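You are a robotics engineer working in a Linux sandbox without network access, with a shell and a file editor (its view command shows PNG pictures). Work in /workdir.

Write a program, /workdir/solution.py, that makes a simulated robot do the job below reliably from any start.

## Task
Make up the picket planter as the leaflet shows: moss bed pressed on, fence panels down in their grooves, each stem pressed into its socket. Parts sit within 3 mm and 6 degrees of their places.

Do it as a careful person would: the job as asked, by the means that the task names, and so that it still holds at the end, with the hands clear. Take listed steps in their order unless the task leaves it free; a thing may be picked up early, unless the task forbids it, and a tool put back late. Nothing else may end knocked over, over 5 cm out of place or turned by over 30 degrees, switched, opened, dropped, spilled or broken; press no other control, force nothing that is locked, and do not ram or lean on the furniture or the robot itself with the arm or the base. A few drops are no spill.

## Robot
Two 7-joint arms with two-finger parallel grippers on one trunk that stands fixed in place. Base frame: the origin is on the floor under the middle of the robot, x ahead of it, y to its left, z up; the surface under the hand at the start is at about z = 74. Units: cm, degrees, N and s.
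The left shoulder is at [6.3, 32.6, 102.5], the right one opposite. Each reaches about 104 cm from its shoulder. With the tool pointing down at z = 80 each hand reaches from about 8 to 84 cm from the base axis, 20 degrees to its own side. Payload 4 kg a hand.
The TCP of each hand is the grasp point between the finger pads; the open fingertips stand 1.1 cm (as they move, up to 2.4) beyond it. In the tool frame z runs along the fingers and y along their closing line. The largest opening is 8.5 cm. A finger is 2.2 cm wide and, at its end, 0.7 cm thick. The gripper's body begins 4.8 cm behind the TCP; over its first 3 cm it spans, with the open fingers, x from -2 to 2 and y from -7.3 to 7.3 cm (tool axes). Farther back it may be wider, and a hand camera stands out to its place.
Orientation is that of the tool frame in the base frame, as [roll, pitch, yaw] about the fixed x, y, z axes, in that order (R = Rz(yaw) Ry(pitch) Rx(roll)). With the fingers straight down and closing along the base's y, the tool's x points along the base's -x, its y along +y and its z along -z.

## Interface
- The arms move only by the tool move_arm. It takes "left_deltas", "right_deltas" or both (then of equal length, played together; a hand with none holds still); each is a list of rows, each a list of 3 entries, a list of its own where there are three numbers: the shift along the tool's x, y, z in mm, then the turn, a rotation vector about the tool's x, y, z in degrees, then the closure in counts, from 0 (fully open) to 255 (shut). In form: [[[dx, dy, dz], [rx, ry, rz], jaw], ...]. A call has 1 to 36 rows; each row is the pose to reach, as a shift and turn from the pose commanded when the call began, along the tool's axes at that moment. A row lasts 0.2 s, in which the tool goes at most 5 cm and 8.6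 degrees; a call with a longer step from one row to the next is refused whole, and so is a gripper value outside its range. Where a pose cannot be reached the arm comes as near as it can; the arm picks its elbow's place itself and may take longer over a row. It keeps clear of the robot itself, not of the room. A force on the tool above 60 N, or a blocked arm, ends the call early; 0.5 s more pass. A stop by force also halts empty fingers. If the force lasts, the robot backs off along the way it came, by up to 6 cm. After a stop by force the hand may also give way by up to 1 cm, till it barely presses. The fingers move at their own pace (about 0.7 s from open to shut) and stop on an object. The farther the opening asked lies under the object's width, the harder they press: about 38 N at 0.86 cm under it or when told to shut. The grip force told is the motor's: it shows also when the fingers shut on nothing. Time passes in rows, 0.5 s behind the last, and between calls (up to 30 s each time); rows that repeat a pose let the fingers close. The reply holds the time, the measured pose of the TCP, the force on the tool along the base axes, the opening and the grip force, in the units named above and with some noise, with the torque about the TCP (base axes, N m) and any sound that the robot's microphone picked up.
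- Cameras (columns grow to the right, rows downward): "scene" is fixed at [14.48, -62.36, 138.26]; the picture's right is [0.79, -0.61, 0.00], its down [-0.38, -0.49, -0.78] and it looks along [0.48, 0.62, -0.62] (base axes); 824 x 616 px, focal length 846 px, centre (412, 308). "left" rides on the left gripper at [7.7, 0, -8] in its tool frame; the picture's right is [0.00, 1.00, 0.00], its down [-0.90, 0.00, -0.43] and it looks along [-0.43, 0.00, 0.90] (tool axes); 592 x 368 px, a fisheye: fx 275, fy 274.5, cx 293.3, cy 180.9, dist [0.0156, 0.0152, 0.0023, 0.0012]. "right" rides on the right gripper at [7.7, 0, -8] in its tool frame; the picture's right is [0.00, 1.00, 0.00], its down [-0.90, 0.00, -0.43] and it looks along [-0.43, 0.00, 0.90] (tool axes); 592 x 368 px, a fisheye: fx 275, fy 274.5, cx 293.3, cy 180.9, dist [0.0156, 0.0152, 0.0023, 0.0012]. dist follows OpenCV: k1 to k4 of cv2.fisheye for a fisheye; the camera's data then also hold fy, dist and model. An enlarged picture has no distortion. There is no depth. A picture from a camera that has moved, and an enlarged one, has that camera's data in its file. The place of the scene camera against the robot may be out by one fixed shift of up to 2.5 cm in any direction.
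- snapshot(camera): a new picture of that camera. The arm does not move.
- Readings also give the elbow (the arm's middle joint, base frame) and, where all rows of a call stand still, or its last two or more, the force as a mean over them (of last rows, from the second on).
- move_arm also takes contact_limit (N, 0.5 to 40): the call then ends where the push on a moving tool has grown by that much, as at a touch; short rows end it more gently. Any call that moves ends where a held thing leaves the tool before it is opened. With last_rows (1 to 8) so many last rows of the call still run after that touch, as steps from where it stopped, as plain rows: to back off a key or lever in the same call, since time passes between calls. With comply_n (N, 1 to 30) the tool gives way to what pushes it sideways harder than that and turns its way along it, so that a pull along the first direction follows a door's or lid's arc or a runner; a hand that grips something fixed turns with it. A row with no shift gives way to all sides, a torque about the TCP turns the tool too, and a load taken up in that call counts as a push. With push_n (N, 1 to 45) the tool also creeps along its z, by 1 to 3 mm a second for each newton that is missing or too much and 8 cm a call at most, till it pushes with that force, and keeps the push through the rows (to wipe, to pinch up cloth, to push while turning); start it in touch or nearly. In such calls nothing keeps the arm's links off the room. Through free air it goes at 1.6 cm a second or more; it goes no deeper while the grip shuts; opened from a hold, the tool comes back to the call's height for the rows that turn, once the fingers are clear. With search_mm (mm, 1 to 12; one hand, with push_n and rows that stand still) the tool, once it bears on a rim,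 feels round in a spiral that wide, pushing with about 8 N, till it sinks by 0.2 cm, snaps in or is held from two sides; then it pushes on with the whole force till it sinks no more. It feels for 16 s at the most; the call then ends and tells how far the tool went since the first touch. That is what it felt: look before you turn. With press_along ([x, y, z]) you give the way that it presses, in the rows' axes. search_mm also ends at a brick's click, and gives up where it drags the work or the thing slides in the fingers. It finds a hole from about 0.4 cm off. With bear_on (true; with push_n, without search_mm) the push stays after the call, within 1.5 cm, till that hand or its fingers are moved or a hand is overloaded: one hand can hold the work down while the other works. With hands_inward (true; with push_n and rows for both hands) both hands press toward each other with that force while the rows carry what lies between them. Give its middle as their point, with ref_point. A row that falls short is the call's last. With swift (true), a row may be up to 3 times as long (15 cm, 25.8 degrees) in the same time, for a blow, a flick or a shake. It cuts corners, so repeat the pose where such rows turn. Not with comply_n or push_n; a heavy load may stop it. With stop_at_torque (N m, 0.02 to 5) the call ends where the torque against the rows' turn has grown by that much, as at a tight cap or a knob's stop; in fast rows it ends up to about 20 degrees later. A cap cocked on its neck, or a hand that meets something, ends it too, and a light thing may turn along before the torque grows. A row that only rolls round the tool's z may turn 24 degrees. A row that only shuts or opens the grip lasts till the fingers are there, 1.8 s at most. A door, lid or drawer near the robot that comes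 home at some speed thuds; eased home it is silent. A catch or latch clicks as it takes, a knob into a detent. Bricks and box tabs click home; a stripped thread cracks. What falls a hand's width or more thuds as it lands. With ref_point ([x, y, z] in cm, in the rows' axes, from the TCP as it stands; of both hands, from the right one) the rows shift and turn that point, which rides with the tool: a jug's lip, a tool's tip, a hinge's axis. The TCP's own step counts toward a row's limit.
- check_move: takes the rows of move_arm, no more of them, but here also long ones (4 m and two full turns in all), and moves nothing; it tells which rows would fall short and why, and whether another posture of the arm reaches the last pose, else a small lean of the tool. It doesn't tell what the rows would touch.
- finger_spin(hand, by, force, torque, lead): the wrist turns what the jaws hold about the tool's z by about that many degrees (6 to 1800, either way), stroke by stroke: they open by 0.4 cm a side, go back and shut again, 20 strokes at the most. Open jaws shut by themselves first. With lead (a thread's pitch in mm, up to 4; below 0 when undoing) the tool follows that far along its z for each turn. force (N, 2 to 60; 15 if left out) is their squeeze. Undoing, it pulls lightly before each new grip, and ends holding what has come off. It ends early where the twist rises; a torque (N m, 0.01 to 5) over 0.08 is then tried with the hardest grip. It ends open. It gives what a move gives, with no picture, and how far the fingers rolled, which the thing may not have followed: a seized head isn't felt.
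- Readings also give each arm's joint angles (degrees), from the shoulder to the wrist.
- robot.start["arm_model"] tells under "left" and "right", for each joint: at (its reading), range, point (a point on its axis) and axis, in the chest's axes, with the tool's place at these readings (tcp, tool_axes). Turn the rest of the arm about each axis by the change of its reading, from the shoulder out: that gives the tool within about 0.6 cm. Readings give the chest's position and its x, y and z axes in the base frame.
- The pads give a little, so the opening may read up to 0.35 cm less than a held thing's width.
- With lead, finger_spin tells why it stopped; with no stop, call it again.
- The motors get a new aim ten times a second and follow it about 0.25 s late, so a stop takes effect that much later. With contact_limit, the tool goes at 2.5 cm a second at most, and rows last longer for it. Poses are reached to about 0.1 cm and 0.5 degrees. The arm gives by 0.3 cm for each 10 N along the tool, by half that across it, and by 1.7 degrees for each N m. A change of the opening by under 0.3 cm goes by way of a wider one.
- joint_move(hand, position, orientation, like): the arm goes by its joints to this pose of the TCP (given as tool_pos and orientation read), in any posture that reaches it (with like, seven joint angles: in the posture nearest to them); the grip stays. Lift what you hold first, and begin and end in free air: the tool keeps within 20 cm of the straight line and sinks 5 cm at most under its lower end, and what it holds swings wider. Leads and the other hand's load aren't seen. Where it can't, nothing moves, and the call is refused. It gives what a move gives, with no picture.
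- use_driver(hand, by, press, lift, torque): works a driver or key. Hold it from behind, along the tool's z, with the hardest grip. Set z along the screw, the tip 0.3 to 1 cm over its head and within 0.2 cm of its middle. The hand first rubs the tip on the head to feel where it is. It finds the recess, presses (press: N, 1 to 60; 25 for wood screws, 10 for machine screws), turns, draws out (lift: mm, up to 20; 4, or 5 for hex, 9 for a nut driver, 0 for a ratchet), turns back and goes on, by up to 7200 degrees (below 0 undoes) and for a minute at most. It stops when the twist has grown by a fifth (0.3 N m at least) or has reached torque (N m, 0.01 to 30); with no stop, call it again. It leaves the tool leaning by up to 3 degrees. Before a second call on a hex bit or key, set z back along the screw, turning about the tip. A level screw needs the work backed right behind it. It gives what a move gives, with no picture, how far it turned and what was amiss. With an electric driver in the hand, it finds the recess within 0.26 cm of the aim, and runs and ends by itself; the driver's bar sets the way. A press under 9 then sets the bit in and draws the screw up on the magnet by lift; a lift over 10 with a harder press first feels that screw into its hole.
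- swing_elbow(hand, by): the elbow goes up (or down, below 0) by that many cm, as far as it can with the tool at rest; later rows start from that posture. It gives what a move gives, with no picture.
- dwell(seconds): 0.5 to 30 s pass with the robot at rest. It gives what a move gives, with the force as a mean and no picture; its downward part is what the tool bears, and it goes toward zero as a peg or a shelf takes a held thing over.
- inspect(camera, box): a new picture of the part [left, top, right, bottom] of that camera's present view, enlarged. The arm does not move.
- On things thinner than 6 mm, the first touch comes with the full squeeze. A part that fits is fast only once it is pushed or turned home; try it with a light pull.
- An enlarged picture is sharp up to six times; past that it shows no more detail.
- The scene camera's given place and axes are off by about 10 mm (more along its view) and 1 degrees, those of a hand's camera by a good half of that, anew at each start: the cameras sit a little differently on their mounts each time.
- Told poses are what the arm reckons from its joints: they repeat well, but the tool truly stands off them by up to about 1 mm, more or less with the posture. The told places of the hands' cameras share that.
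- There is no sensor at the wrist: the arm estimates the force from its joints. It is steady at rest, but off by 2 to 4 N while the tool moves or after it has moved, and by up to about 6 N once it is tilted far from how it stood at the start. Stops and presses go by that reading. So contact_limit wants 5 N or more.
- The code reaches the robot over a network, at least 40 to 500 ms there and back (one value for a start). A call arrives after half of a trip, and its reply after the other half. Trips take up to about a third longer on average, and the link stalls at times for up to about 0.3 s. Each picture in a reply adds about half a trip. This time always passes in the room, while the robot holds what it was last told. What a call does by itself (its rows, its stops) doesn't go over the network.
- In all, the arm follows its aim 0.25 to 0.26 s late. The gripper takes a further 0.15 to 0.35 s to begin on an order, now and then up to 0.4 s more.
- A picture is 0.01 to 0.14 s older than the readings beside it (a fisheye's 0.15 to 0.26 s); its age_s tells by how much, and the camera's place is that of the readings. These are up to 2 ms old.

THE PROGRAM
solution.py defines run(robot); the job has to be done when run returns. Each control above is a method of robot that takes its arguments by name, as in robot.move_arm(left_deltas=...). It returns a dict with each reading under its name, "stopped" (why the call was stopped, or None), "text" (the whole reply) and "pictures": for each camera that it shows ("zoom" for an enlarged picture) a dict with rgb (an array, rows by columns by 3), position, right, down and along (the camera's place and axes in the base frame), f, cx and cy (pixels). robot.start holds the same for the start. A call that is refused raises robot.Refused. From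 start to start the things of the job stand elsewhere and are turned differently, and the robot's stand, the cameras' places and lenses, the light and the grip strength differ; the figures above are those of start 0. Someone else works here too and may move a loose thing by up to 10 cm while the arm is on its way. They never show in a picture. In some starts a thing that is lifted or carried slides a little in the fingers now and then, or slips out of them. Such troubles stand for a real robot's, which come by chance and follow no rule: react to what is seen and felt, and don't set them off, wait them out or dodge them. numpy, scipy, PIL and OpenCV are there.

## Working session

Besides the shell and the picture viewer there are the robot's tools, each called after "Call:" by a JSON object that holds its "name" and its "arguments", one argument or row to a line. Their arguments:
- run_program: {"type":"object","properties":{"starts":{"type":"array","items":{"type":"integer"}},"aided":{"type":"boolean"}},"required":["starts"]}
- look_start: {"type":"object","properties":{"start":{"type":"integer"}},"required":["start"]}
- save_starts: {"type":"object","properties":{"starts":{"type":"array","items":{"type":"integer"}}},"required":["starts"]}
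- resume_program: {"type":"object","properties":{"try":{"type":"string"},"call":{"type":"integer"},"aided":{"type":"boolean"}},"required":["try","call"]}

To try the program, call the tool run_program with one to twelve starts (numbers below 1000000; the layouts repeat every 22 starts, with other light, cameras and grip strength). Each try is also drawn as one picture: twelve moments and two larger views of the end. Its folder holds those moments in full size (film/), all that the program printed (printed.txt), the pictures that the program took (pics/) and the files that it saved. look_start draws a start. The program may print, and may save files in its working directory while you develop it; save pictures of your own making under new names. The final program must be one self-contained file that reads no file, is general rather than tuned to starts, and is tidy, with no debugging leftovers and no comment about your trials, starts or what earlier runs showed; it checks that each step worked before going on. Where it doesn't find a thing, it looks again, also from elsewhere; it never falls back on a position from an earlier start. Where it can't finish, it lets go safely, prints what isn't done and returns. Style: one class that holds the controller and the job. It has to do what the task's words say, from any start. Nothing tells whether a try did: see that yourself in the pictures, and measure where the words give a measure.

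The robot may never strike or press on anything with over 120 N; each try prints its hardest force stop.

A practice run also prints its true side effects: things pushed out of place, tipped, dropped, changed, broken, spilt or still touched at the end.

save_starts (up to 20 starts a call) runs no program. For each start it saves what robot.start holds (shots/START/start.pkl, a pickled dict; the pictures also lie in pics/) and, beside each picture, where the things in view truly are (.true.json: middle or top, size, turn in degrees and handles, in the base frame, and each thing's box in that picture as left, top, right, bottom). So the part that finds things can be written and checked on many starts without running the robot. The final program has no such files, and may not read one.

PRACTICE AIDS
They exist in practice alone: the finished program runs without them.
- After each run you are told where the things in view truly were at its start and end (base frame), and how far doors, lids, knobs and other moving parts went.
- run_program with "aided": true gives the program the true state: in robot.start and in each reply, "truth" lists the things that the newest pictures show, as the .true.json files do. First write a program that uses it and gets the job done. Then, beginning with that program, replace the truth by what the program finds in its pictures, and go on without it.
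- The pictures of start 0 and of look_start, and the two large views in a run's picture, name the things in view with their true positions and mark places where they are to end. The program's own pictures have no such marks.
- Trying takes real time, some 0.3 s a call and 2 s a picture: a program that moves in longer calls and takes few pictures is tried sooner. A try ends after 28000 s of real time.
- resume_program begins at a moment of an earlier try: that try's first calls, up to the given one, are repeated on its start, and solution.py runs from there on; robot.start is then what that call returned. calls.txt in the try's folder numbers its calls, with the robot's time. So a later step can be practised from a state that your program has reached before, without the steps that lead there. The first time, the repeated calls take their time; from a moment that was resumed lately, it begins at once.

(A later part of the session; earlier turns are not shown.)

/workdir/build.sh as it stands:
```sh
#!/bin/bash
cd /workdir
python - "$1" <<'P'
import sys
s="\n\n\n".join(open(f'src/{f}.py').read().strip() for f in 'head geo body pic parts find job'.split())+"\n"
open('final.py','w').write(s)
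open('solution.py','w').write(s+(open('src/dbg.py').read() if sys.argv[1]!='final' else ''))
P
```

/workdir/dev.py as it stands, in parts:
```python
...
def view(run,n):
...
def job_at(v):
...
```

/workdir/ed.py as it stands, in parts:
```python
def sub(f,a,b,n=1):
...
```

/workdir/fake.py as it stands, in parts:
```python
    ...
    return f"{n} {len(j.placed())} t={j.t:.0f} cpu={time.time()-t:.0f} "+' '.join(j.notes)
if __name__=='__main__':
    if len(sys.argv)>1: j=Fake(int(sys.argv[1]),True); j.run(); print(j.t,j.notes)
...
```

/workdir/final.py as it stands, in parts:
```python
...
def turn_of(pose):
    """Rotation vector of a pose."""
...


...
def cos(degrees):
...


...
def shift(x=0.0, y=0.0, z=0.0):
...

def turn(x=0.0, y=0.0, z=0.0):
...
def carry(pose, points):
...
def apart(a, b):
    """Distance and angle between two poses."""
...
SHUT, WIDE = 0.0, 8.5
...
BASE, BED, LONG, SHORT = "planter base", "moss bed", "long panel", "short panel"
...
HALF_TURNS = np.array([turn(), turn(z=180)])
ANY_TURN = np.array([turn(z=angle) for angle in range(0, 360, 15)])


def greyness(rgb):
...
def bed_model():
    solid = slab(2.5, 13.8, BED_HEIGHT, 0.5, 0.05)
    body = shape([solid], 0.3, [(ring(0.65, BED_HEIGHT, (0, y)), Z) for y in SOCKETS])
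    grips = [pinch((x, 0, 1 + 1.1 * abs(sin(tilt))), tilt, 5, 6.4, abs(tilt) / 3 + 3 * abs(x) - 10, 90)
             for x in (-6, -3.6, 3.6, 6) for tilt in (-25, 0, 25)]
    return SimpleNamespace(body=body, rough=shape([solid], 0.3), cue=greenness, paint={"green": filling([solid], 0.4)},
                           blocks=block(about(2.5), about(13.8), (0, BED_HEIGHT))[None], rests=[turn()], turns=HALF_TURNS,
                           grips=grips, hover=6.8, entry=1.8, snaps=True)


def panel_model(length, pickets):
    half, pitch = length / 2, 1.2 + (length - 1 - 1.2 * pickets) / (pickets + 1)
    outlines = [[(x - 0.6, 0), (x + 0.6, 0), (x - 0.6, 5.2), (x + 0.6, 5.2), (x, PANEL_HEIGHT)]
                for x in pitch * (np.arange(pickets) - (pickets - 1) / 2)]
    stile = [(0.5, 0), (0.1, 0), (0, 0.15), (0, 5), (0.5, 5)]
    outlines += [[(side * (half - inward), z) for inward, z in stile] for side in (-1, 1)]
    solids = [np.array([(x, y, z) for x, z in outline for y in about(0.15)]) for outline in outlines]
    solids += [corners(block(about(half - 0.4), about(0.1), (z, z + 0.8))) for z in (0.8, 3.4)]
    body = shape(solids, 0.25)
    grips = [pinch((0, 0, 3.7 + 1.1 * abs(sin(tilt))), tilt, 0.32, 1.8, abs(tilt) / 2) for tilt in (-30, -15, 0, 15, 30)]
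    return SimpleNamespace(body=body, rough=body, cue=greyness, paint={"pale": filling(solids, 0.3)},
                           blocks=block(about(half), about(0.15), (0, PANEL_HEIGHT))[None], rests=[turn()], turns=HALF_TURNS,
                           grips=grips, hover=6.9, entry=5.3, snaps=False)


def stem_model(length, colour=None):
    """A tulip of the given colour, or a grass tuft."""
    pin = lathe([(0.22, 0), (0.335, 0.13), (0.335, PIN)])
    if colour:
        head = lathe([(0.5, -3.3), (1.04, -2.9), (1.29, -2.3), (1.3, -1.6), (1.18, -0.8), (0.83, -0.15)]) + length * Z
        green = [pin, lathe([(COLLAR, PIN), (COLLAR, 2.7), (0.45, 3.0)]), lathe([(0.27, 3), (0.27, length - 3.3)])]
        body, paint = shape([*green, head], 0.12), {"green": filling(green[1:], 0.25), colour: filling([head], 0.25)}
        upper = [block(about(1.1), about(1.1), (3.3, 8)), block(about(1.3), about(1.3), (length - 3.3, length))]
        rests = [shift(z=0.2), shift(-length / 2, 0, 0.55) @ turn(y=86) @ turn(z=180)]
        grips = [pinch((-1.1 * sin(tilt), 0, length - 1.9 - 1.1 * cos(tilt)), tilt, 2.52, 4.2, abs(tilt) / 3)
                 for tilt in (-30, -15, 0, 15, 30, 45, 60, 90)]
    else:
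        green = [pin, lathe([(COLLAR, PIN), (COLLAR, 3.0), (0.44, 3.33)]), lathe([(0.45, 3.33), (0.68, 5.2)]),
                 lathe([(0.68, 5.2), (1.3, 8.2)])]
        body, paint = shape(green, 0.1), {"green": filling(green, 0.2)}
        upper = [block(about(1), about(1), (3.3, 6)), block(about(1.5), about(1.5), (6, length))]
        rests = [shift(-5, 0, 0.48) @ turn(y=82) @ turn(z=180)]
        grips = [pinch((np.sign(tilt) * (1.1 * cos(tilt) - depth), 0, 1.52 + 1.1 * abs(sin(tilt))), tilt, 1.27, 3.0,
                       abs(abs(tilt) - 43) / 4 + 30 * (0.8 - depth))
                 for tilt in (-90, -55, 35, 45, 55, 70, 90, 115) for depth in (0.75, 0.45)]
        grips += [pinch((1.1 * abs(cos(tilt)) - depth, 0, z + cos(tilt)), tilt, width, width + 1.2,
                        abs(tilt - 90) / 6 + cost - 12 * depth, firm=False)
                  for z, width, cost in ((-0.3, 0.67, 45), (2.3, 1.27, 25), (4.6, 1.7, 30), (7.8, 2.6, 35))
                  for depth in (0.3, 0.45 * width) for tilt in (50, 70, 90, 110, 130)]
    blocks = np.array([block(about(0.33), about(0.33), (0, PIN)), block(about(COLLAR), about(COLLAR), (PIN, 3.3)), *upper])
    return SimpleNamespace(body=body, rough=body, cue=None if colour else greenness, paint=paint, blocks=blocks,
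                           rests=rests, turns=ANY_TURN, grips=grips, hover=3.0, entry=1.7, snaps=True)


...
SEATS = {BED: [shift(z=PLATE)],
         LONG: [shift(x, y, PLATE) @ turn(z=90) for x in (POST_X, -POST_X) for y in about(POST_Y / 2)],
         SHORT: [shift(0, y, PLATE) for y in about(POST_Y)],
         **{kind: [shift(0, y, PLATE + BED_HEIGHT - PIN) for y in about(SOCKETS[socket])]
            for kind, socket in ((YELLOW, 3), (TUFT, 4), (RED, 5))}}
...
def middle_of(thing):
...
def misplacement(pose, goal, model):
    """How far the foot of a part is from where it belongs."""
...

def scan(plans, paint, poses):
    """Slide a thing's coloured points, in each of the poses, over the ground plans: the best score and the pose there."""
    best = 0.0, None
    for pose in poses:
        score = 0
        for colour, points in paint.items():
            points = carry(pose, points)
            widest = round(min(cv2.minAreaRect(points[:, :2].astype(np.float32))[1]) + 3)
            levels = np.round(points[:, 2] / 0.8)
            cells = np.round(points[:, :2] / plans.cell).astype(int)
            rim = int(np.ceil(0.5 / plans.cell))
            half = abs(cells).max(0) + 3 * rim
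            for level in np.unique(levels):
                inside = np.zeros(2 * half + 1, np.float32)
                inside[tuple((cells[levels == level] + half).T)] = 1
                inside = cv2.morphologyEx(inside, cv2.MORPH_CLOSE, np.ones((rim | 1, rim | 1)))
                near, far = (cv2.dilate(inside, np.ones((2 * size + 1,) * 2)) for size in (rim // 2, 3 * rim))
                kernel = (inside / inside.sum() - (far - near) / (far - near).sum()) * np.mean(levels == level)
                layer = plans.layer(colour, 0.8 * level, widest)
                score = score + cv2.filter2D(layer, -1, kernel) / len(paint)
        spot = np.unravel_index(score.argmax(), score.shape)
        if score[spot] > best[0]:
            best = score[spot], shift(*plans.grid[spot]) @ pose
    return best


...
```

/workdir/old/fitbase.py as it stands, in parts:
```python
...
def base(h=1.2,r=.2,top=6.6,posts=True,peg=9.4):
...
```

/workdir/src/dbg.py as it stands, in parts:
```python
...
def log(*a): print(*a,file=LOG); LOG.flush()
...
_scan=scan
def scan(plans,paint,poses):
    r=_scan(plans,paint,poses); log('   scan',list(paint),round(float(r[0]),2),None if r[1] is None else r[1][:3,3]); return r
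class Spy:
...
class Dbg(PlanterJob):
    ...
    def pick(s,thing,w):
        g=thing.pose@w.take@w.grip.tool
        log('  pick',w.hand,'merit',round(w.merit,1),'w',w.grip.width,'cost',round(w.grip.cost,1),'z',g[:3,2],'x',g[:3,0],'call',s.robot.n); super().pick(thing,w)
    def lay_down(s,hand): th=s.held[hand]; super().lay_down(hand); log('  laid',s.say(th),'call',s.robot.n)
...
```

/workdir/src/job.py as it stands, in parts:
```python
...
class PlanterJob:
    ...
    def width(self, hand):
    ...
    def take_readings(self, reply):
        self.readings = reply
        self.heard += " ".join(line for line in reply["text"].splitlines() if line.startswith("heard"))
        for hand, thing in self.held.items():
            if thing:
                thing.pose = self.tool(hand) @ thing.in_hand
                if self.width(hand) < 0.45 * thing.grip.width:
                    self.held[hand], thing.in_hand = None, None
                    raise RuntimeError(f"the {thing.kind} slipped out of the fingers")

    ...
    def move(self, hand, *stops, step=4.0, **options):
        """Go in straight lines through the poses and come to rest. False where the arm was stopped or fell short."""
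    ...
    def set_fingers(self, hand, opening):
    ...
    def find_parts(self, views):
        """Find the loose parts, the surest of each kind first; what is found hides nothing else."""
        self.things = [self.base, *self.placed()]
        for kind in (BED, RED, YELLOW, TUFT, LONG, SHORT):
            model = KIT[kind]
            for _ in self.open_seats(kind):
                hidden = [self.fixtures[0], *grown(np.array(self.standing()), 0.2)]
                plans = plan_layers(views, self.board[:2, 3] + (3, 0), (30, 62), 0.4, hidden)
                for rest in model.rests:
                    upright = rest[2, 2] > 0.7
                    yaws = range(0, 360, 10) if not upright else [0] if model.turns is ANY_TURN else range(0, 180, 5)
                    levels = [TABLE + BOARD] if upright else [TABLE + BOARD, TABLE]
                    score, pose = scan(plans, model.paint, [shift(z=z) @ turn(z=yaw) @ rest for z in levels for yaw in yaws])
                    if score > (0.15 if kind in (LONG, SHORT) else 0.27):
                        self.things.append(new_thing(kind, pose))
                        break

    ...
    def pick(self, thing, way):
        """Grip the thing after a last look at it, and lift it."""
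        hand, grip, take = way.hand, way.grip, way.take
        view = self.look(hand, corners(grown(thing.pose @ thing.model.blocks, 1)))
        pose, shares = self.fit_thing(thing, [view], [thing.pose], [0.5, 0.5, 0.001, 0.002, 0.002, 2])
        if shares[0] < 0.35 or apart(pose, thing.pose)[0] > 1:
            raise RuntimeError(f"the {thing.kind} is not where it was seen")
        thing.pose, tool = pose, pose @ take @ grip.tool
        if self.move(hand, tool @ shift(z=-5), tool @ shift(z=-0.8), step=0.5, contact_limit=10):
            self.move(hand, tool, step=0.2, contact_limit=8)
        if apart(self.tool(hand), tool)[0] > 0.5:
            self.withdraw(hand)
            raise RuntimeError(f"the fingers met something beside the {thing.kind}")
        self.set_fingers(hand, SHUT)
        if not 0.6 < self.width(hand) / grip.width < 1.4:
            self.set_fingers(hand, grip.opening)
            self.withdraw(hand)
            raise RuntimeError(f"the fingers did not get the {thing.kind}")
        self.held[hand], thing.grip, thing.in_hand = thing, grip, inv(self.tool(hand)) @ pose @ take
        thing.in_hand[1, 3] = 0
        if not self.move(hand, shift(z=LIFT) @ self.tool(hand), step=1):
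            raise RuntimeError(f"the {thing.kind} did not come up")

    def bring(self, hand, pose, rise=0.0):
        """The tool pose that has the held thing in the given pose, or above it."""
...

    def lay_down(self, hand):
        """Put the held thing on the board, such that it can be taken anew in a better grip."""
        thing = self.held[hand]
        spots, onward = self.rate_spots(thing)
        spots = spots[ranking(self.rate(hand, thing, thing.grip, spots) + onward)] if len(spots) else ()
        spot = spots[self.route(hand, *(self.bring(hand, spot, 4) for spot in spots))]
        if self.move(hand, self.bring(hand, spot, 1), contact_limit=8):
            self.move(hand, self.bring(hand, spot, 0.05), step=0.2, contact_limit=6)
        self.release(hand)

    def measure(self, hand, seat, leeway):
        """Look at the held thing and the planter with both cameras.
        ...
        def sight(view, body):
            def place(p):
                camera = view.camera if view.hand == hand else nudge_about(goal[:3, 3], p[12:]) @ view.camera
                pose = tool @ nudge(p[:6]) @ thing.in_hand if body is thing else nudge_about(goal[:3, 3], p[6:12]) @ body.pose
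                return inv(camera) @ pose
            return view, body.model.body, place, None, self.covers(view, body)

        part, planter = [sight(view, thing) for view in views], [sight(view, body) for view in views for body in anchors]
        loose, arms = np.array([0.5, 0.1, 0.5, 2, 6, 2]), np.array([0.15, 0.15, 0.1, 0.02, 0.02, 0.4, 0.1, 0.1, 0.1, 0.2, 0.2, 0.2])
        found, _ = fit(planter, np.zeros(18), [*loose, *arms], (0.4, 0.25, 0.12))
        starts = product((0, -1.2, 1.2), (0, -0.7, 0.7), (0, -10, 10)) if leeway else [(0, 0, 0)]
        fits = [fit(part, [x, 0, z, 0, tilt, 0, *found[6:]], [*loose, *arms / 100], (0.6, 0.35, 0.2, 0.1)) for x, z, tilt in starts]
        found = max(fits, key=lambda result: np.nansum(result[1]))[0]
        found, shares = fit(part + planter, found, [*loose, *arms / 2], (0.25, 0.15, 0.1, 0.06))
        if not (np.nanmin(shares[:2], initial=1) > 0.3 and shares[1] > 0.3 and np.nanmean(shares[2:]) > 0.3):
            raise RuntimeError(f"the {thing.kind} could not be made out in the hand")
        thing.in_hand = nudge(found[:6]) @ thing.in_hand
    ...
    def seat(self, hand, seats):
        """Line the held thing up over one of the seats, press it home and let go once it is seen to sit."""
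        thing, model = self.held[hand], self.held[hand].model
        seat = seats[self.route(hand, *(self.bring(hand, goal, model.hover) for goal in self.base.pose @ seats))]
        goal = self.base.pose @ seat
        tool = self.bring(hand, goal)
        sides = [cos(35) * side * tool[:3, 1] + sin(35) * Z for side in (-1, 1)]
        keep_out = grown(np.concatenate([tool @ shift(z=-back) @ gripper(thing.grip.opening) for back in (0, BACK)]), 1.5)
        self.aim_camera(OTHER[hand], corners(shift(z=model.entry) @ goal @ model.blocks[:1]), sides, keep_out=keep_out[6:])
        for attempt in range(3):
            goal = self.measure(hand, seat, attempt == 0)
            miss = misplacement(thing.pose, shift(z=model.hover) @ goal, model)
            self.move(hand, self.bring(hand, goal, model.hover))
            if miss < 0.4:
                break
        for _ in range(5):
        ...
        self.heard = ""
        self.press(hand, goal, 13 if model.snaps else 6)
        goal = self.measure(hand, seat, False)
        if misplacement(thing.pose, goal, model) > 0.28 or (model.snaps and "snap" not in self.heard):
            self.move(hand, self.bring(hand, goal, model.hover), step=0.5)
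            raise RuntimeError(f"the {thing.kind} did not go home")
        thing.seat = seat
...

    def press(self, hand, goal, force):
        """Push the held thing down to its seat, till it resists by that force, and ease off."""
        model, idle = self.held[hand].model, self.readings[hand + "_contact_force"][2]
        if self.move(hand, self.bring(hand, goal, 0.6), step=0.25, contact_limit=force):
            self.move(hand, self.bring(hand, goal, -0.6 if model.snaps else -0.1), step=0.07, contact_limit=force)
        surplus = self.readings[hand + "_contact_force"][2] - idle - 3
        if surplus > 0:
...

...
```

View /workdir/v/a.png

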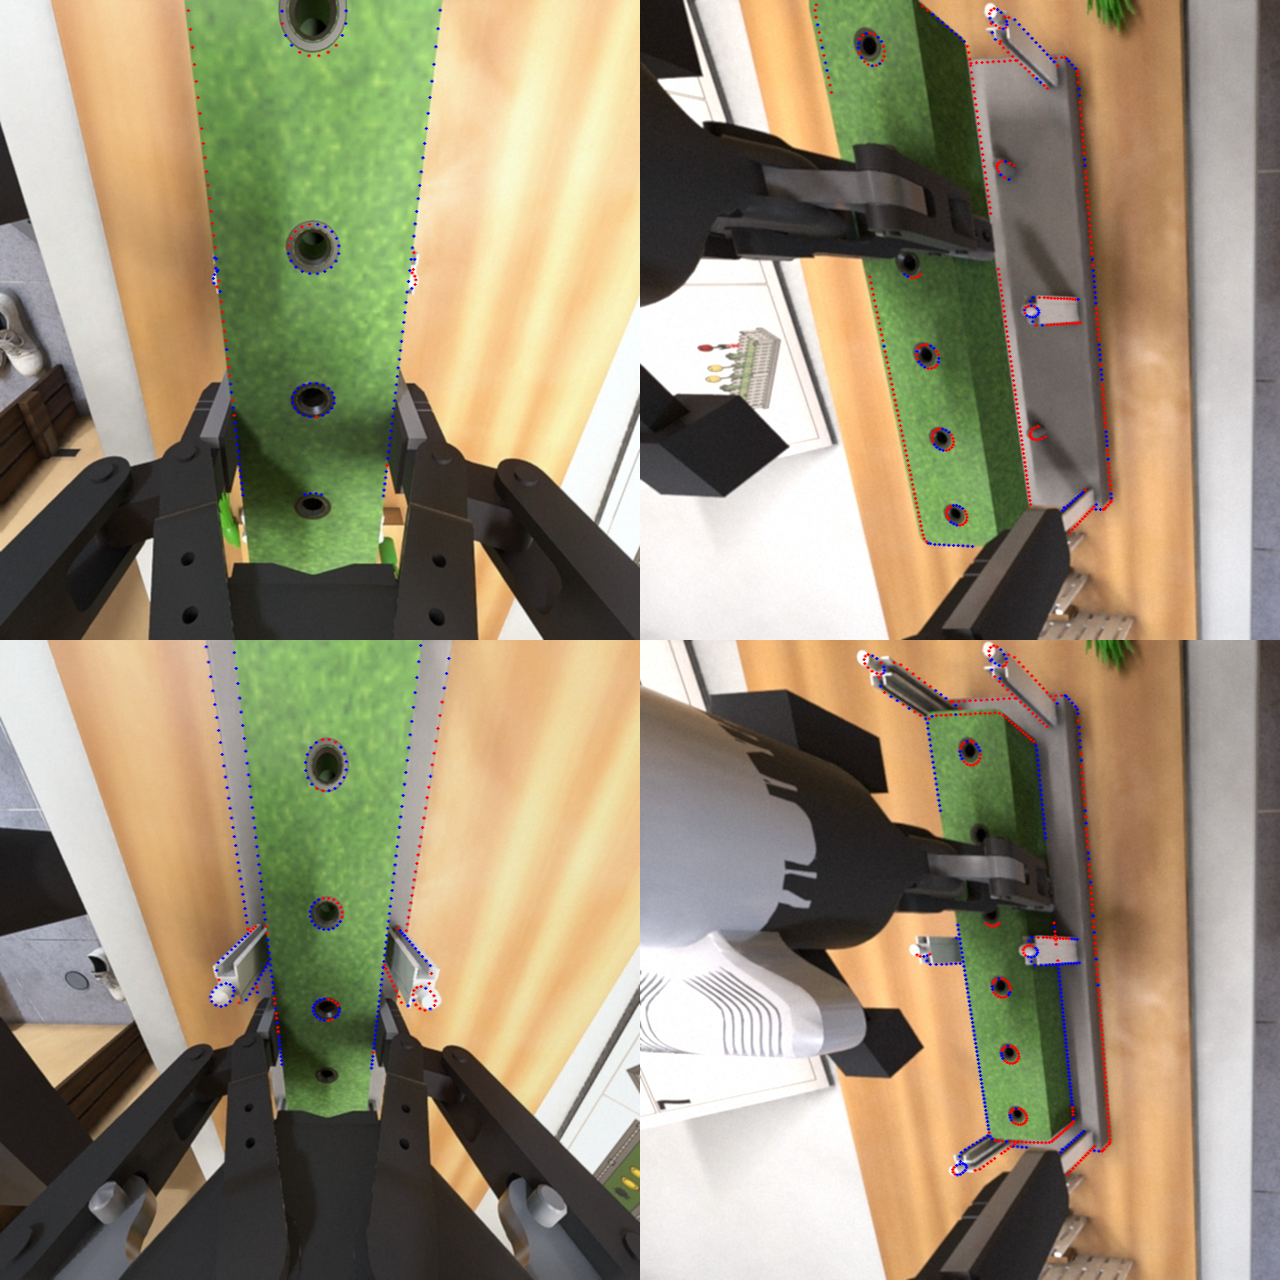

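```bash
cd /workdir; cat > e1.py <<'E'
from ed import *
sub('find','def scan(plans, paint, poses):','def scan(plans, paint, poses, allowed=1):')
sub('find','''        spot = np.unravel_index(score.argmax(), score.shape)
''','''        spot = np.unravel_index((score * allowed).argmax(), score.shape)
''')
sub('dbg','def scan(plans,paint,poses):\n    r=_scan(plans,paint,poses);','def scan(plans,paint,poses,*a):\n    r=_scan(plans,paint,poses,*a);')
sub('job','''                for rest in model.rests:
''','''                on_board = (abs(carry(inv(self.board), plans.grid)[..., :2]) < (13, 42.5)).all(-1)
                for rest in model.rests:
''')
sub('job','''                    score, pose = scan(plans, model.paint, [shift(z=z) @ turn(z=yaw) @ rest for z in levels for yaw in yaws])
''','''                    poses = [shift(z=z) @ turn(z=yaw) @ rest for z in levels for yaw in yaws]
                    score, pose = scan(plans, model.paint, poses, on_board if "pale" in model.paint else 1)
''')
sub('parts','z + cos(tilt)), tilt, width, width + 1.2,','z), tilt, width, width + 1.2,')
sub('parts','(4.6, 1.7, 30)','(4.4, 2.0, 33)')
sub('parts','grips=grips, hover=6.8, entry=1.8, snaps=True)','grips=grips, play=FLAT_PLAY, hover=6.8, entry=1.8, snaps=True)')
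sub('parts','grips=grips, hover=6.9, entry=5.3, snaps=False)','grips=grips, play=FLAT_PLAY, hover=6.9, entry=5.3, snaps=False)')
sub('parts','grips=grips, hover=3.0, entry=1.7, snaps=True)','grips=grips, play=ROUND_PLAY, hover=3.0, entry=1.7, snaps=True)')
sub('parts','''ANY_TURN = np.array([turn(z=angle) for angle in range(0, 360, 15)])
''','''ANY_TURN = np.array([turn(z=angle) for angle in range(0, 360, 15)])
FLAT_PLAY, ROUND_PLAY = (0.5, 0.05, 0.5, 0.1, 6, 0.5), (0.5, 0.1, 0.5, 2, 6, 2)
''')
sub('job','loose, arms = np.array([0.5, 0.1, 0.5, 2, 6, 2]), np.array(','loose, arms = thing.model.play, np.array(')
sub('job','''        if not 0.6 < self.width(hand) / grip.width < 1.4:
''','''        if not (0.6 < self.width(hand) / grip.width < 1.4 if grip.firm else 0.35 < self.width(hand) < grip.opening - 0.2):
''')
sub('job','''        thing.in_hand[1, 3] = 0
''','''        thing.in_hand[1, 3], thing.width = 0, self.width(hand)
''')
sub('job','if self.width(hand) < 0.45 * thing.grip.width:','if self.width(hand) < min(0.45 * thing.width, 0.3):')
sub('job','''        self.press(hand, goal, 13 if model.snaps else 6)
        goal = self.measure(hand, seat, False)
        if misplacement(thing.pose, goal, model) > 0.28 or (model.snaps and "snap" not in self.heard):
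            self.move(hand, self.bring(hand, goal, model.hover), step=0.5)
''','''        for force in (13, 20) if model.snaps else (6, 9):
            self.press(hand, goal, force)
            goal = self.measure(hand, seat, False)
            if misplacement(thing.pose, goal, model) < 0.28 and ("snap" in self.heard or not model.snaps):
                break
        else:
            self.move(hand, self.bring(hand, goal, model.hover), step=0.5)
''')
sub('job','''        if self.move(hand, self.bring(hand, goal, 0.6), step=0.25, contact_limit=force):
            self.move(hand, self.bring(hand, goal, -0.6 if model.snaps else -0.1), step=0.07, contact_limit=force)
''','''        rise = min(0.6, self.held[hand].pose[2, 3] - goal[2, 3])
        if self.move(hand, self.bring(hand, goal, rise), step=0.25, contact_limit=force):
            self.move(hand, self.bring(hand, goal, -0.05 * force if model.snaps else -0.1), step=0.07, contact_limit=force)
''')
sub('dbg','''super().pick(thing,w)''','''super().pick(thing,w); log('  got',s.width(w.hand))''')
sub('dbg','''    def lay_down(''','''    def set_fingers(s,hand,opening):
        super().set_fingers(hand,opening)
        if opening==SHUT and s.board is not None: log('   shut',s.width(hand),s.readings[hand+'_contact_force'])
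    def lay_down(''')
E
python e1.py
cat > rep.py <<'E'
from dev import *
import re
def pairs(run):
    L=open(f'runs/{run}/log.txt').read()
    return [(int(a),int(b)) for a,b in re.findall(r'meas \[(\d+), (\d+)\]',L)]
def true_of(v,th):
    T=[t for t in v.state['truth'] or [] if all(w in t['name'] for w in th.kind.split())]
    return min(T,key=lambda t:norm(t['centre']-middle_of(th))) if T else None
def replay(run,a,b,leeway=False):
    V=[view(run,a),view(run,b)]; j=job_at(V[0]); hand=V[0].hand; th=j.held[hand]; it=iter(V); j.look=lambda h,p=None:next(it)
    seat=min((s@t for s in SEATS[th.kind] for t in th.model.turns),key=lambda s:np.dot(apart(j.base.pose@s,th.pose),(1,.02)))
    g=j.measure(hand,seat,leeway); return j,th,g,V
if __name__=='__main__':
    for run in sys.argv[1:]:
        for a,b in pairs(run):
            j,th,g,V=replay(run,a,b); t=true_of(V[1],th)
            print(run,a,th.kind,(th.pose-g)[:3,3],turn_of(th.pose@inv(g)),'mis',round(misplacement(th.pose,shift(z=th.pose[2,3]-g[2,3])@g,th.model),2),t and t['centre']-middle_of(th))
E
python rep.py 014_start2 014_start8 | head -20
cat > t.py <<'E'
from dev import *
for r in ('014_start1','014_start2','014_start8','014_start13'):
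    V=[view(r,n) for n in range(7,17)]; j=job_at(view(r,17)); j.fixtures=j.fixtures[:3]; j.find_parts(V)
    print(r,[(t.kind[0],*(middle_of(t)-j.base.pose[:3,3])[:2].round(1).tolist()) for t in j.things if t.kind in(LONG,SHORT)])
E
python t.py
```

```text
014_start2 20 moss bed [0.   0.11 6.9 ] [-0.18 -0.31  0.63] mis 0.21 [-0.02 -0.02 -0.14]
014_start2 22 moss bed [ 0.17 -0.    0.26] [ 0.12 -1.27  0.21] mis 0.24 [-0.08  0.09 -0.21]
014_start2 24 moss bed [0.14 0.3  6.67] [-0.24 -0.06 -0.26] mis 0.38 [-0.14  0.06 -0.11]
014_start2 26 moss bed [-0.04  0.09  6.71] [ 0.04 -0.06  0.32] mis 0.16 [-0.02 -0.01 -0.08]
014_start2 28 moss bed [0.04 0.   0.08] [ 0.02 -1.1  -0.09] mis 0.09 [ 0.02  0.12 -0.12]
014_start8 20 moss bed [ 0.14 -0.13  6.87] [ 0.5   0.1  -0.56] mis 0.34 [ 0.03 -0.02 -0.09]
014_start8 22 moss bed [ 0.01 -0.03  0.07] [ 0.07  0.13 -0.05] mis 0.05 [-0.06 -0.05 -0.09]
014_start8 25 long panel [0.08 0.09 6.97] [-0.33 -0.16 -0.33] mis 0.15 [ 0.   -0.03 -0.18]
014_start8 27 long panel [ 0.   -0.05  0.01] [-0.08  0.15 -0.04] mis 0.05 [ 0.01  0.   -0.21]
014_start8 30 long panel [0.01 0.04 7.04] [ 0.06  0.09 -0.03] mis 0.04 [-0.04  0.09 -0.15]
014_start8 32 long panel [ 0.    0.01 -0.01] [-0.04  0.15 -0.09] mis 0.02 [-0.02  0.03 -0.21]
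014_start8 35 long panel [0.01 0.07 6.92] [ 0.26 -0.32 -0.02] mis 0.08 [-0.03  0.04 -0.12]
014_start8 37 long panel [-0.03 -0.05 -0.06] [-0.05 -0.    0.26] mis 0.08 [-0.02  0.02 -0.1 ]
014_start8 40 long panel [0.04 0.03 7.05] [-0.17 -0.07  0.33] mis 0.09 [-0.12  0.01 -0.16]
014_start8 42 long panel [-0.01 -0.02 -0.04] [0.08 0.29 0.11] mis 0.04 [-0.09  0.03 -0.14]
014_start8 56 short panel [ 0.18 -0.03  7.17] [-0.12 -0.15 -0.14] mis 0.18 [ 0.06  0.02 -0.16]
014_start8 58 short panel [ 0.06  0.02 -0.03] [-0.05 -0.12  0.15] mis 0.07 [ 0.    0.04 -0.19]
014_start8 61 short panel [-0.01  0.03  6.99] [0.07 0.3  0.33] mis 0.05 [-0.01 -0.02 -0.1 ]
014_start8 63 short panel [ 0.04  0.01 -0.02] [ 0.1   0.23 -0.03] mis 0.04 [ 0.03  0.   -0.19]
014_start8 66 yellow tulip [ 0.05 -0.05  3.12] [-0.16 -0.14 -0.46] mis 0.07 [-0.07 -0.05 -0.06]
014_start1 [('l', 1.0, 36.3), ('l', 1.0, 31.9), ('l', 1.0, 27.9), ('l', 1.0, 40.7), ('s', 1.0, 23.5), ('s', 1.0, 19.5)]
014_start2 [('l', 0.6, 36.4), ('l', 0.6, 32.4), ('l', 0.6, 28.0), ('l', 0.6, 40.8), ('s', 0.6, 24.0), ('s', 1.0, 19.6)]
014_start8 [('l', 1.0, 32.4), ('l', 1.0, 28.4), ('l', 1.0, 36.4), ('l', 1.0, 40.8), ('s', 1.0, 24.0), ('s', 1.0, 19.6)]
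014_start13 [('l', 1.1, 32.4), ('l', 1.1, 28.4), ('l', 1.1, 36.4), ('l', 1.1, 40.8), ('s', 1.1, 24.0), ('s', 1.5, 20.0)]
```

```bash
cd /workdir; ./build.sh; OMP_NUM_THREADS=1 python fake.py 8 | tail -2
```

```text
The planter is made up.
809.050000000001 ['mL73', 'lL71', 'lL71', 'lL71', 'lL71', 'sL74', 'sL67', 'yR74', 'yR72', 'gR103*', 'gR56', 'gL100*', 'gL56', 'rR74', 'rR69']
```

Call:
{"name": "run_program", "arguments": {
  "starts": [47,48,49,50,51,53,54,55,56,58,61,62],
  "aided": true
}}

```text
start 47: the program did not end by itself; ended at 124 s after 64 calls; force stops 0; side effects: none; picture: runs/015_start47/film.png
truly, at the start (base frame, cm): long fence panel middle [58.0, 30.5, 78.1], turned 0.0 degrees; long fence panel middle [58.0, 26.3, 78.1], turned 0.0 degrees; long fence panel middle [58.0, 22.1, 78.1], turned 0.0 degrees; long fence panel middle [58.0, 17.9, 78.1], turned 0.0 degrees; short fence panel middle [58.0, 13.7, 78.1], turned 0.0 degrees; short fence panel middle [58.0, 9.5, 78.1], turned 0.0 degrees; moss bed middle [68.5, -10.0, 76.9], turned -90.0 degrees; red tulip middle [63.0, -34.5, 81.7], turned -90.0 degrees; grass tuft middle [51.8, -30.1, 76.3], turned -87.0 degrees; yellow tulip middle [63.0, -41.0, 82.3], turned -90.0 degrees; yellow tulip middle [52.5, -47.5, 82.3], turned -90.0 degrees; grass tuft middle [82.7, -20.3, 75.1], turned 122.0 degrees; red tulip middle [52.5, -41.0, 81.7], turned -90.0 degrees; planter base middle [57.0, -10.0, 79.0], turned -90.0 degrees; planter kit board middle [61.0, -10.0, 75.4], turned -90.0 degrees
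truly, at the end (base frame, cm): long fence panel middle [58.0, 30.5, 78.1], turned 0.0 degrees; long fence panel middle [58.0, 26.3, 78.1], turned 0.0 degrees; long fence panel middle [58.0, 22.1, 78.1], turned 0.0 degrees; long fence panel middle [58.0, 17.9, 78.1], turned 0.0 degrees; short fence panel middle [58.0, 13.7, 78.1], turned 0.0 degrees; short fence panel middle [58.0, 9.5, 78.1], turned 0.0 degrees; moss bed middle [68.5, -10.0, 76.9], turned -90.0 degrees; red tulip middle [63.0, -34.5, 81.7], turned -90.0 degrees; grass tuft middle [51.8, -30.1, 76.3], turned -87.0 degrees; yellow tulip middle [63.0, -41.0, 82.3], turned -90.0 degrees; yellow tulip middle [52.5, -47.5, 82.3], turned -90.0 degrees; grass tuft middle [82.7, -20.3, 75.1], turned 122.0 degrees; red tulip middle [52.5, -41.0, 81.7], turned -90.0 degrees; planter base middle [57.0, -10.0, 79.0], turned -90.0 degrees; planter kit board middle [61.0, -10.0, 75.4], turned -90.0 degrees

start 48: the program ran to its end; ended at 761 s after 324 calls; force stops 0; side effects: none; picture: runs/015_start48/film.png
truly, at the start (base frame, cm): long fence panel middle [53.0, 35.5, 78.1], turned 0.0 degrees; long fence panel middle [53.0, 31.3, 78.1], turned 0.0 degrees; long fence panel middle [53.0, 27.1, 78.1], turned 0.0 degrees; long fence panel middle [53.0, 22.9, 78.1], turned 0.0 degrees; short fence panel middle [53.0, 18.7, 78.1], turned 0.0 degrees; short fence panel middle [53.0, 14.5, 78.1], turned 0.0 degrees; moss bed middle [70.7, -4.6, 76.9], turned 92.0 degrees; red tulip middle [58.0, -29.5, 81.7], turned -90.0 degrees; grass tuft middle [68.4, -39.7, 76.3], turned -106.0 degrees; yellow tulip middle [58.0, -36.0, 82.3], turned -90.0 degrees; yellow tulip middle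 [47.5, -42.5, 82.3], turned -90.0 degrees; grass tuft middle [60.3, -24.9, 76.3], turned -125.0 degrees; red tulip middle [47.5, -36.0, 81.7], turned -90.0 degrees; planter base middle [52.0, -5.0, 79.0], turned -90.0 degrees; planter kit board middle [56.0, -5.0, 75.4], turned -90.0 degrees; planter leaflet middle [90.3, 2.1, 87.3], turned -75.0 degrees
truly, at the end (base frame, cm): long fence panel middle [55.2, 2.4, 79.7], turned 90.0 degrees; long fence panel middle [52.9, 29.2, 78.4], turned 0.0 degrees; long fence panel middle [53.0, 26.9, 78.1], turned 0.0 degrees; long fence panel middle [55.2, -12.8, 79.7], turned -90.0 degrees; short fence panel middle [53.0, 18.7, 78.1], turned 0.0 degrees; short fence panel middle [53.0, 14.5, 78.1], turned 0.0 degrees; moss bed middle [51.6, -5.1, 78.5], turned 90.0 degrees; red tulip middle [58.0, -29.5, 81.7], turned -90.0 degrees; grass tuft middle [68.4, -39.7, 76.3], turned -106.0 degrees; yellow tulip middle [58.0, -36.0, 82.3], turned -90.0 degrees; yellow tulip middle [47.5, -42.5, 82.3], turned -90.0 degrees; grass tuft middle [60.2, -24.9, 76.3], turned -125.0 degrees; red tulip middle [47.5, -36.0, 81.7], turned -90.0 degrees
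Setback: the moss bed did not go home.
Setback: the long panel slipped out of the fingers.
Setback: the long panel did not go home.
Setback: no long panel can be taken.
Setback: no long panel can be taken.
Setback: no long panel can be taken.
Not done: 2 x long panel, 2 x short panel, 2 x yellow tulip, 2 x grass tuft, 2 x red tulip

start 49: the simulator could not run this start; take another

start 50: the program did not end by itself; ended at 159 s after 73 calls; force stops 0; side effects: moss bed is still touched; picture: runs/015_start50/film.png
truly, at the start (base frame, cm): long fence panel middle [43.0, 30.5, 78.1], turned 0.0 degrees; long fence panel middle [43.0, 26.3, 78.1], turned 0.0 degrees; long fence panel middle [43.0, 22.1, 78.1], turned 0.0 degrees; long fence panel middle [43.0, 17.9, 78.1], turned 0.0 degrees; short fence panel middle [43.0, 13.7, 78.1], turned 0.0 degrees; short fence panel middle [43.0, 9.5, 78.1], turned 0.0 degrees; moss bed middle [58.2, 0.5, 76.9], turned -67.0 degrees; red tulip middle [48.0, -34.5, 81.7], turned -90.0 degrees; grass tuft middle [50.4, -51.0, 76.3], turned -42.0 degrees; yellow tulip middle [48.0, -41.0, 82.3], turned -90.0 degrees; yellow tulip middle [37.5, -47.5, 82.3], turned -90.0 degrees; grass tuft middle [43.5, -53.8, 76.0], turned -137.0 degrees; red tulip middle [37.5, -41.0, 81.7], turned -90.0 degrees; planter base middle [42.0, -10.0, 79.0], turned -90.0 degrees; planter kit board middle [46.0, -10.0, 75.4], turned -90.0 degrees; planter leaflet middle [80.1, -7.1, 87.3], turned -91.0 degrees
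truly, at the end (base frame, cm): long fence panel middle [43.0, 30.5, 78.1], turned 0.0 degrees; long fence panel middle [43.0, 26.3, 78.1], turned 0.0 degrees; long fence panel middle [43.0, 22.1, 78.1], turned 0.0 degrees; long fence panel middle [43.0, 17.9, 78.1], turned 0.0 degrees; short fence panel middle [43.0, 13.7, 78.1], turned 0.0 degrees; short fence panel middle [43.0, 9.5, 78.1], turned 0.0 degrees; moss bed middle [58.1, 0.5, 76.9], turned -68.0 degrees; red tulip middle [48.0, -34.5, 81.7], turned -90.0 degrees; grass tuft middle [50.4, -51.0, 76.3], turned -42.0 degrees; yellow tulip middle [48.0, -41.0, 82.3], turned -90.0 degrees; yellow tulip middle [37.5, -47.5, 82.3], turned -90.0 degrees; grass tuft middle [43.5, -53.8, 76.0], turned -137.0 degrees; red tulip middle [37.5, -41.0, 81.7], turned -90.0 degrees; planter kit board middle [46.0, -10.0, 75.4], turned -90.0 degrees; planter base middle [42.0, -10.0, 79.0], turned -90.0 degrees; planter leaflet middle [80.1, -7.1, 87.3], turned -91.0 degrees

start 51: the program ran to its end; ended at 767 s after 265 calls; force stops 0; side effects: none; picture: runs/015_start51/film.png
truly, at the start (base frame, cm): long fence panel middle [43.0, 25.5, 78.1], turned 0.0 degrees; long fence panel middle [43.0, 21.3, 78.1], turned 0.0 degrees; long fence panel middle [43.0, 17.1, 78.1], turned 0.0 degrees; long fence panel middle [43.0, 12.9, 78.1], turned 0.0 degrees; short fence panel middle [43.0, 8.7, 78.1], turned 0.0 degrees; short fence panel middle [43.0, 4.5, 78.1], turned 0.0 degrees; moss bed middle [57.7, -7.0, 76.9], turned 64.0 degrees; red tulip middle [48.0, -39.5, 81.7], turned -90.0 degrees; grass tuft middle [57.0, -41.9, 76.3], turned -165.0 degrees; yellow tulip middle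 [48.0, -46.0, 82.3], turned -90.0 degrees; yellow tulip middle [37.5, -52.5, 82.3], turned -90.0 degrees; grass tuft middle [33.4, -10.0, 76.3], turned -20.0 degrees; red tulip middle [37.5, -46.0, 81.7], turned -90.0 degrees; planter base middle [42.0, -15.0, 79.0], turned -90.0 degrees; planter kit board middle [46.0, -15.0, 75.4], turned -90.0 degrees
truly, at the end (base frame, cm): long fence panel middle [45.6, -7.4, 79.7], turned -90.0 degrees; long fence panel middle [45.6, -22.6, 79.7], turned -90.0 degrees; long fence panel middle [44.1, 14.5, 77.6], turned 0.0 degrees; long fence panel middle [43.0, 12.7, 78.1], turned 0.0 degrees; short fence panel middle [43.0, 8.7, 78.1], turned 0.0 degrees; short fence panel middle [43.0, 4.5, 78.1], turned 0.0 degrees; moss bed middle [42.0, -15.0, 78.5], turned 90.0 degrees; red tulip middle [48.0, -39.5, 81.7], turned -90.0 degrees; grass tuft middle [57.0, -41.9, 76.3], turned -165.0 degrees; yellow tulip middle [48.0, -46.0, 82.3], turned -90.0 degrees; yellow tulip middle [37.5, -52.5, 82.3], turned -90.0 degrees; grass tuft middle [33.4, -10.0, 76.3], turned -20.0 degrees; red tulip middle [37.5, -46.0, 81.7], turned -90.0 degrees
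Setback: the long panel slipped out of the fingers.
Setback: no long panel can be taken.
Setback: no long panel can be taken.
Setback: no long panel can be taken.
Not done: 2 x long panel, 2 x short panel, 2 x yellow tulip, 2 x grass tuft, 2 x red tulip

start 53: the program did not end by itself; ended at 147 s after 74 calls; force stops 0; side effects: moss bed is still touched; picture: runs/015_start53/film.png
truly, at the start (base frame, cm): long fence panel middle [58.0, 30.5, 78.1], turned 0.0 degrees; long fence panel middle [58.0, 26.3, 78.1], turned 0.0 degrees; long fence panel middle [58.0, 22.1, 78.1], turned 0.0 degrees; long fence panel middle [58.0, 17.9, 78.1], turned 0.0 degrees; short fence panel middle [58.0, 13.7, 78.1], turned 0.0 degrees; short fence panel middle [58.0, 9.5, 78.1], turned 0.0 degrees; moss bed middle [73.2, -1.7, 76.9], turned -77.0 degrees; red tulip middle [63.0, -34.5, 81.7], turned -90.0 degrees; grass tuft middle [54.7, -30.3, 76.3], turned 109.0 degrees; yellow tulip middle [63.0, -41.0, 82.3], turned -90.0 degrees; yellow tulip middle [52.5, -47.5, 82.3], turned -90.0 degrees; grass tuft middle [71.2, -38.3, 76.3], turned -40.0 degrees; red tulip middle [52.5, -41.0, 81.7], turned -90.0 degrees; planter base middle [57.0, -10.0, 79.0], turned -90.0 degrees; planter kit board middle [61.0, -10.0, 75.4], turned -90.0 degrees
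truly, at the end (base frame, cm): long fence panel middle [58.0, 30.5, 78.1], turned 0.0 degrees; long fence panel middle [58.0, 26.3, 78.1], turned 0.0 degrees; long fence panel middle [58.0, 22.1, 78.1], turned 0.0 degrees; long fence panel middle [58.0, 17.9, 78.1], turned 0.0 degrees; short fence panel middle [58.0, 13.7, 78.1], turned 0.0 degrees; short fence panel middle [58.0, 9.5, 78.1], turned 0.0 degrees; moss bed middle [73.2, -1.7, 80.4], turned -77.0 degrees; red tulip middle [63.0, -34.5, 81.7], turned -90.0 degrees; grass tuft middle [54.7, -30.3, 76.3], turned 109.0 degrees; yellow tulip middle [63.0, -41.0, 82.3], turned -90.0 degrees; yellow tulip middle [52.5, -47.5, 82.3], turned -90.0 degrees; grass tuft middle [71.2, -38.3, 76.3], turned -40.0 degrees; red tulip middle [52.5, -41.0, 81.7], turned -90.0 degrees; planter kit board middle [61.0, -10.0, 75.4], turned -90.0 degrees; planter base middle [57.0, -10.0, 79.0], turned -90.0 degrees; planter leaflet middle [91.5, -17.7, 87.3], turned -87.0 degrees

start 54: the program ran to its end; ended at 1162 s after 440 calls; force stops 0; side effects: stem is still touched; picture: runs/015_start54/film.png
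truly, at the start (base frame, cm): long fence panel middle [48.0, 45.5, 78.1], turned 0.0 degrees; long fence panel middle [48.0, 41.3, 78.1], turned 0.0 degrees; long fence panel middle [48.0, 37.1, 78.1], turned 0.0 degrees; long fence panel middle [48.0, 32.9, 78.1], turned 0.0 degrees; short fence panel middle [48.0, 28.7, 78.1], turned 0.0 degrees; short fence panel middle [48.0, 24.5, 78.1], turned 0.0 degrees; moss bed middle [59.7, 31.7, 76.9], turned 92.0 degrees; red tulip middle [53.0, -19.5, 81.7], turned -90.0 degrees; grass tuft middle [62.4, -31.9, 76.3], turned 150.0 degrees; yellow tulip middle [53.0, -26.0, 82.3], turned -90.0 degrees; yellow tulip middle [42.5, -32.5, 82.3], turned -90.0 degrees; grass tuft middle [37.1, 4.5, 76.3], turned 155.0 degrees; red tulip middle [42.5, -26.0, 81.7], turned -90.0 degrees; planter base middle [47.0, 5.0, 79.0], turned -90.0 degrees; planter kit board middle [51.0, 5.0, 75.4], turned -90.0 degrees
truly, at the end (base frame, cm): long fence panel middle [43.4, 12.5, 79.7], turned -90.0 degrees; long fence panel middle [50.7, -2.6, 79.7], turned -90.0 degrees; long fence panel middle [50.6, 12.6, 79.7], turned -90.0 degrees; long fence panel middle [43.5, -2.6, 79.7], turned -90.0 degrees; short fence panel middle [47.0, 20.2, 79.7], turned 0.0 degrees; short fence panel middle [47.0, -10.2, 79.7], turned 0.0 degrees; moss bed middle [48.0, -25.5, 96.4], turned 91.0 degrees; red tulip middle [53.0, -19.5, 81.7], turned -90.0 degrees; grass tuft middle [48.6, -17.9, 100.8], turned -1.0 degrees; yellow tulip middle [49.2, -27.0, 103.7], turned -88.0 degrees; yellow tulip middle [49.0, -22.3, 103.2], turned -89.0 degrees; grass tuft middle [49.0, -31.9, 102.3], turned -179.0 degrees; red tulip middle [49.3, -37.0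, 104.3], turned -89.0 degrees
Setback: the short panel is not where it was seen.
Setback: the red tulip could not be made out in the hand.
Setback: the red tulip could not be made out in the hand.
Setback: the red tulip could not be made out in the hand.
Not done: 2 x red tulip

start 55: the simulator could not run this start; take another

start 56: the program ran to its end; ended at 1127 s after 438 calls; force stops 0; side effects: moss bed is still touched; stem is still touched; picture: runs/015_start56/film.png
truly, at the start (base frame, cm): long fence panel middle [58.0, 30.5, 78.1], turned 0.0 degrees; long fence panel middle [58.0, 26.3, 78.1], turned 0.0 degrees; long fence panel middle [58.0, 22.1, 78.1], turned 0.0 degrees; long fence panel middle [58.0, 17.9, 78.1], turned 0.0 degrees; short fence panel middle [58.0, 13.7, 78.1], turned 0.0 degrees; short fence panel middle [58.0, 9.5, 78.1], turned 0.0 degrees; moss bed middle [72.4, -12.7, 76.9], turned -108.0 degrees; red tulip middle [63.0, -34.5, 81.7], turned -90.0 degrees; grass tuft middle [50.2, -30.8, 76.3], turned -59.0 degrees; yellow tulip middle [63.0, -41.0, 82.3], turned -90.0 degrees; yellow tulip middle [52.5, -47.5, 82.3], turned -90.0 degrees; grass tuft middle [48.1, -18.5, 76.3], turned 146.0 degrees; red tulip middle [52.5, -41.0, 81.7], turned -90.0 degrees; planter base middle [57.0, -10.0, 79.0], turned -90.0 degrees; planter kit board middle [61.0, -10.0, 75.4], turned -90.0 degrees
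truly, at the end (base frame, cm): long fence panel middle [52.4, -17.6, 79.7], turned 96.0 degrees; long fence panel middle [50.8, -2.4, 79.7], turned 96.0 degrees; long fence panel middle [57.9, -1.7, 79.7], turned -84.0 degrees; long fence panel middle [59.5, -16.7, 79.7], turned 96.0 degrees; short fence panel middle [53.5, 5.5, 79.7], turned 6.0 degrees; short fence panel middle [56.8, -24.7, 79.7], turned 6.0 degrees; moss bed middle [47.0, 37.7, 103.3], turned 123.0 degrees; red tulip middle [63.0, -34.5, 81.7], turned -90.0 degrees; grass tuft middle [48.2, 32.0, 110.0], turned -93.0 degrees; yellow tulip middle [44.7, 35.9, 110.3], turned 125.0 degrees; yellow tulip middle [42.3, 39.7, 108.8], turned 124.0 degrees; grass tuft middle [47.9, -18.6, 76.3], turned 148.0 degrees; red tulip middle [52.5, -41.0, 81.7], turned -90.0 degrees
Setback: the long panel did not go home.
Setback: the long panel is not where it was seen.
Setback: the short panel is not where it was seen.
Setback: the grass tuft could not be made out in the hand.
Setback: the left hand did not get through.
Setback: the left hand did not get through.
Not done: 2 x grass tuft, 2 x red tulip

start 58: the program did not end by itself; ended at 132 s after 70 calls; force stops 0; side effects: none; picture: runs/015_start58/film.png
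truly, at the start (base frame, cm): long fence panel middle [63.0, 35.5, 78.1], turned 0.0 degrees; long fence panel middle [63.0, 31.3, 78.1], turned 0.0 degrees; long fence panel middle [63.0, 27.1, 78.1], turned 0.0 degrees; long fence panel middle [63.0, 22.9, 78.1], turned 0.0 degrees; short fence panel middle [63.0, 18.7, 78.1], turned 0.0 degrees; short fence panel middle [63.0, 14.5, 78.1], turned 0.0 degrees; moss bed middle [73.5, -5.0, 76.9], turned -90.0 degrees; red tulip middle [68.0, -29.5, 81.7], turned -90.0 degrees; grass tuft middle [87.1, -18.8, 75.1], turned 119.0 degrees; yellow tulip middle [68.0, -36.0, 82.3], turned -90.0 degrees; yellow tulip middle [57.5, -42.5, 82.3], turned -90.0 degrees; grass tuft middle [53.1, -6.1, 76.3], turned -157.0 degrees; red tulip middle [57.5, -36.0, 81.7], turned -90.0 degrees; planter base middle [62.0, -5.0, 79.0], turned -90.0 degrees; planter kit board middle [66.0, -5.0, 75.4], turned -90.0 degrees
truly, at the end (base frame, cm): long fence panel middle [63.0, 35.5, 78.1], turned 0.0 degrees; long fence panel middle [63.0, 31.3, 78.1], turned 0.0 degrees; long fence panel middle [63.0, 27.1, 78.1], turned 0.0 degrees; long fence panel middle [63.0, 22.9, 78.1], turned 0.0 degrees; short fence panel middle [63.0, 18.7, 78.1], turned 0.0 degrees; short fence panel middle [63.0, 14.5, 78.1], turned 0.0 degrees; moss bed middle [73.5, -5.0, 76.9], turned -90.0 degrees; red tulip middle [68.0, -29.5, 81.7], turned -90.0 degrees; grass tuft middle [87.1, -18.8, 75.1], turned 119.0 degrees; yellow tulip middle [68.0, -36.0, 82.3], turned -90.0 degrees; yellow tulip middle [57.5, -42.5, 82.3], turned -90.0 degrees; grass tuft middle [53.1, -6.1, 76.3], turned -157.0 degrees; red tulip middle [57.5, -36.0, 81.7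], turned -90.0 degrees; planter kit board middle [66.0, -5.0, 75.4], turned -90.0 degrees; planter base middle [62.0, -5.0, 79.0], turned -90.0 degrees; planter leaflet middle [100.6, -4.5, 87.3], turned -87.0 degrees

start 61: the simulator could not run this start; take another

start 62: the program ran to its end; ended at 1270 s after 414 calls; force stops 0; side effects: stem is still touched; picture: runs/015_start62/film.png
truly, at the start (base frame, cm): long fence panel middle [58.0, 30.5, 78.1], turned 0.0 degrees; long fence panel middle [58.0, 26.3, 78.1], turned 0.0 degrees; long fence panel middle [58.0, 22.1, 78.1], turned 0.0 degrees; long fence panel middle [58.0, 17.9, 78.1], turned 0.0 degrees; short fence panel middle [58.0, 13.7, 78.1], turned 0.0 degrees; short fence panel middle [58.0, 9.5, 78.1], turned 0.0 degrees; moss bed middle [70.9, -16.0, 76.9], turned 73.0 degrees; red tulip middle [63.0, -34.5, 81.7], turned -90.0 degrees; grass tuft middle [59.9, -55.2, 75.7], turned 142.0 degrees; yellow tulip middle [63.0, -41.0, 82.3], turned -90.0 degrees; yellow tulip middle [52.5, -47.5, 82.3], turned -90.0 degrees; grass tuft middle [44.6, -51.4, 76.0], turned 70.0 degrees; red tulip middle [52.5, -41.0, 81.7], turned -90.0 degrees; planter base middle [57.0, -10.0, 79.0], turned -90.0 degrees; planter kit board middle [61.0, -10.0, 75.4], turned -90.0 degrees
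truly, at the end (base frame, cm): long fence panel middle [53.4, -17.6, 79.7], turned 90.0 degrees; long fence panel middle [60.6, -2.4, 79.7], turned 90.0 degrees; long fence panel middle [60.6, -17.6, 79.7], turned -90.0 degrees; long fence panel middle [53.4, -2.4, 79.7], turned 90.0 degrees; short fence panel middle [57.0, 5.2, 79.7], turned 0.0 degrees; short fence panel middle [57.0, -25.1, 79.7], turned 0.0 degrees; moss bed middle [51.1, -40.1, 96.8], turned 87.0 degrees; red tulip middle [63.0, -34.5, 81.7], turned -90.0 degrees; grass tuft middle [50.5, -46.7, 102.5], turned 33.0 degrees; yellow tulip middle [51.0, -37.2, 103.8], turned -93.0 degrees; yellow tulip middle [50.7, -41.9, 104.2], turned -93.0 degrees; grass tuft middle [51.3, -32.7, 101.6], turned -2.0 degrees; red tulip middle [50.2, -51.9, 104.3], turned -89.0 degrees
Setback: the red tulip could not be made out in the hand.
Setback: the red tulip could not be made out in the hand.
Setback: the red tulip could not be made out in the hand.
Not done: 2 x red tulip
```

```bash
cd /workdir; grep -H "^end" runs/015*/log.txt | cut -c1-100
```

```text
runs/015_start48/log.txt:end calls 324 views 82 t 760.5 cpu 151.026233376
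runs/015_start51/log.txt:end calls 265 views 64 t 766.9 cpu 142.945689817
runs/015_start54/log.txt:end calls 440 views 109 t 1162.2 cpu 167.915183064
runs/015_start56/log.txt:end calls 438 views 107 t 1126.9 cpu 157.547396379
runs/015_start62/log.txt:end calls 414 views 100 t 1269.8 cpu 155.202120625
```

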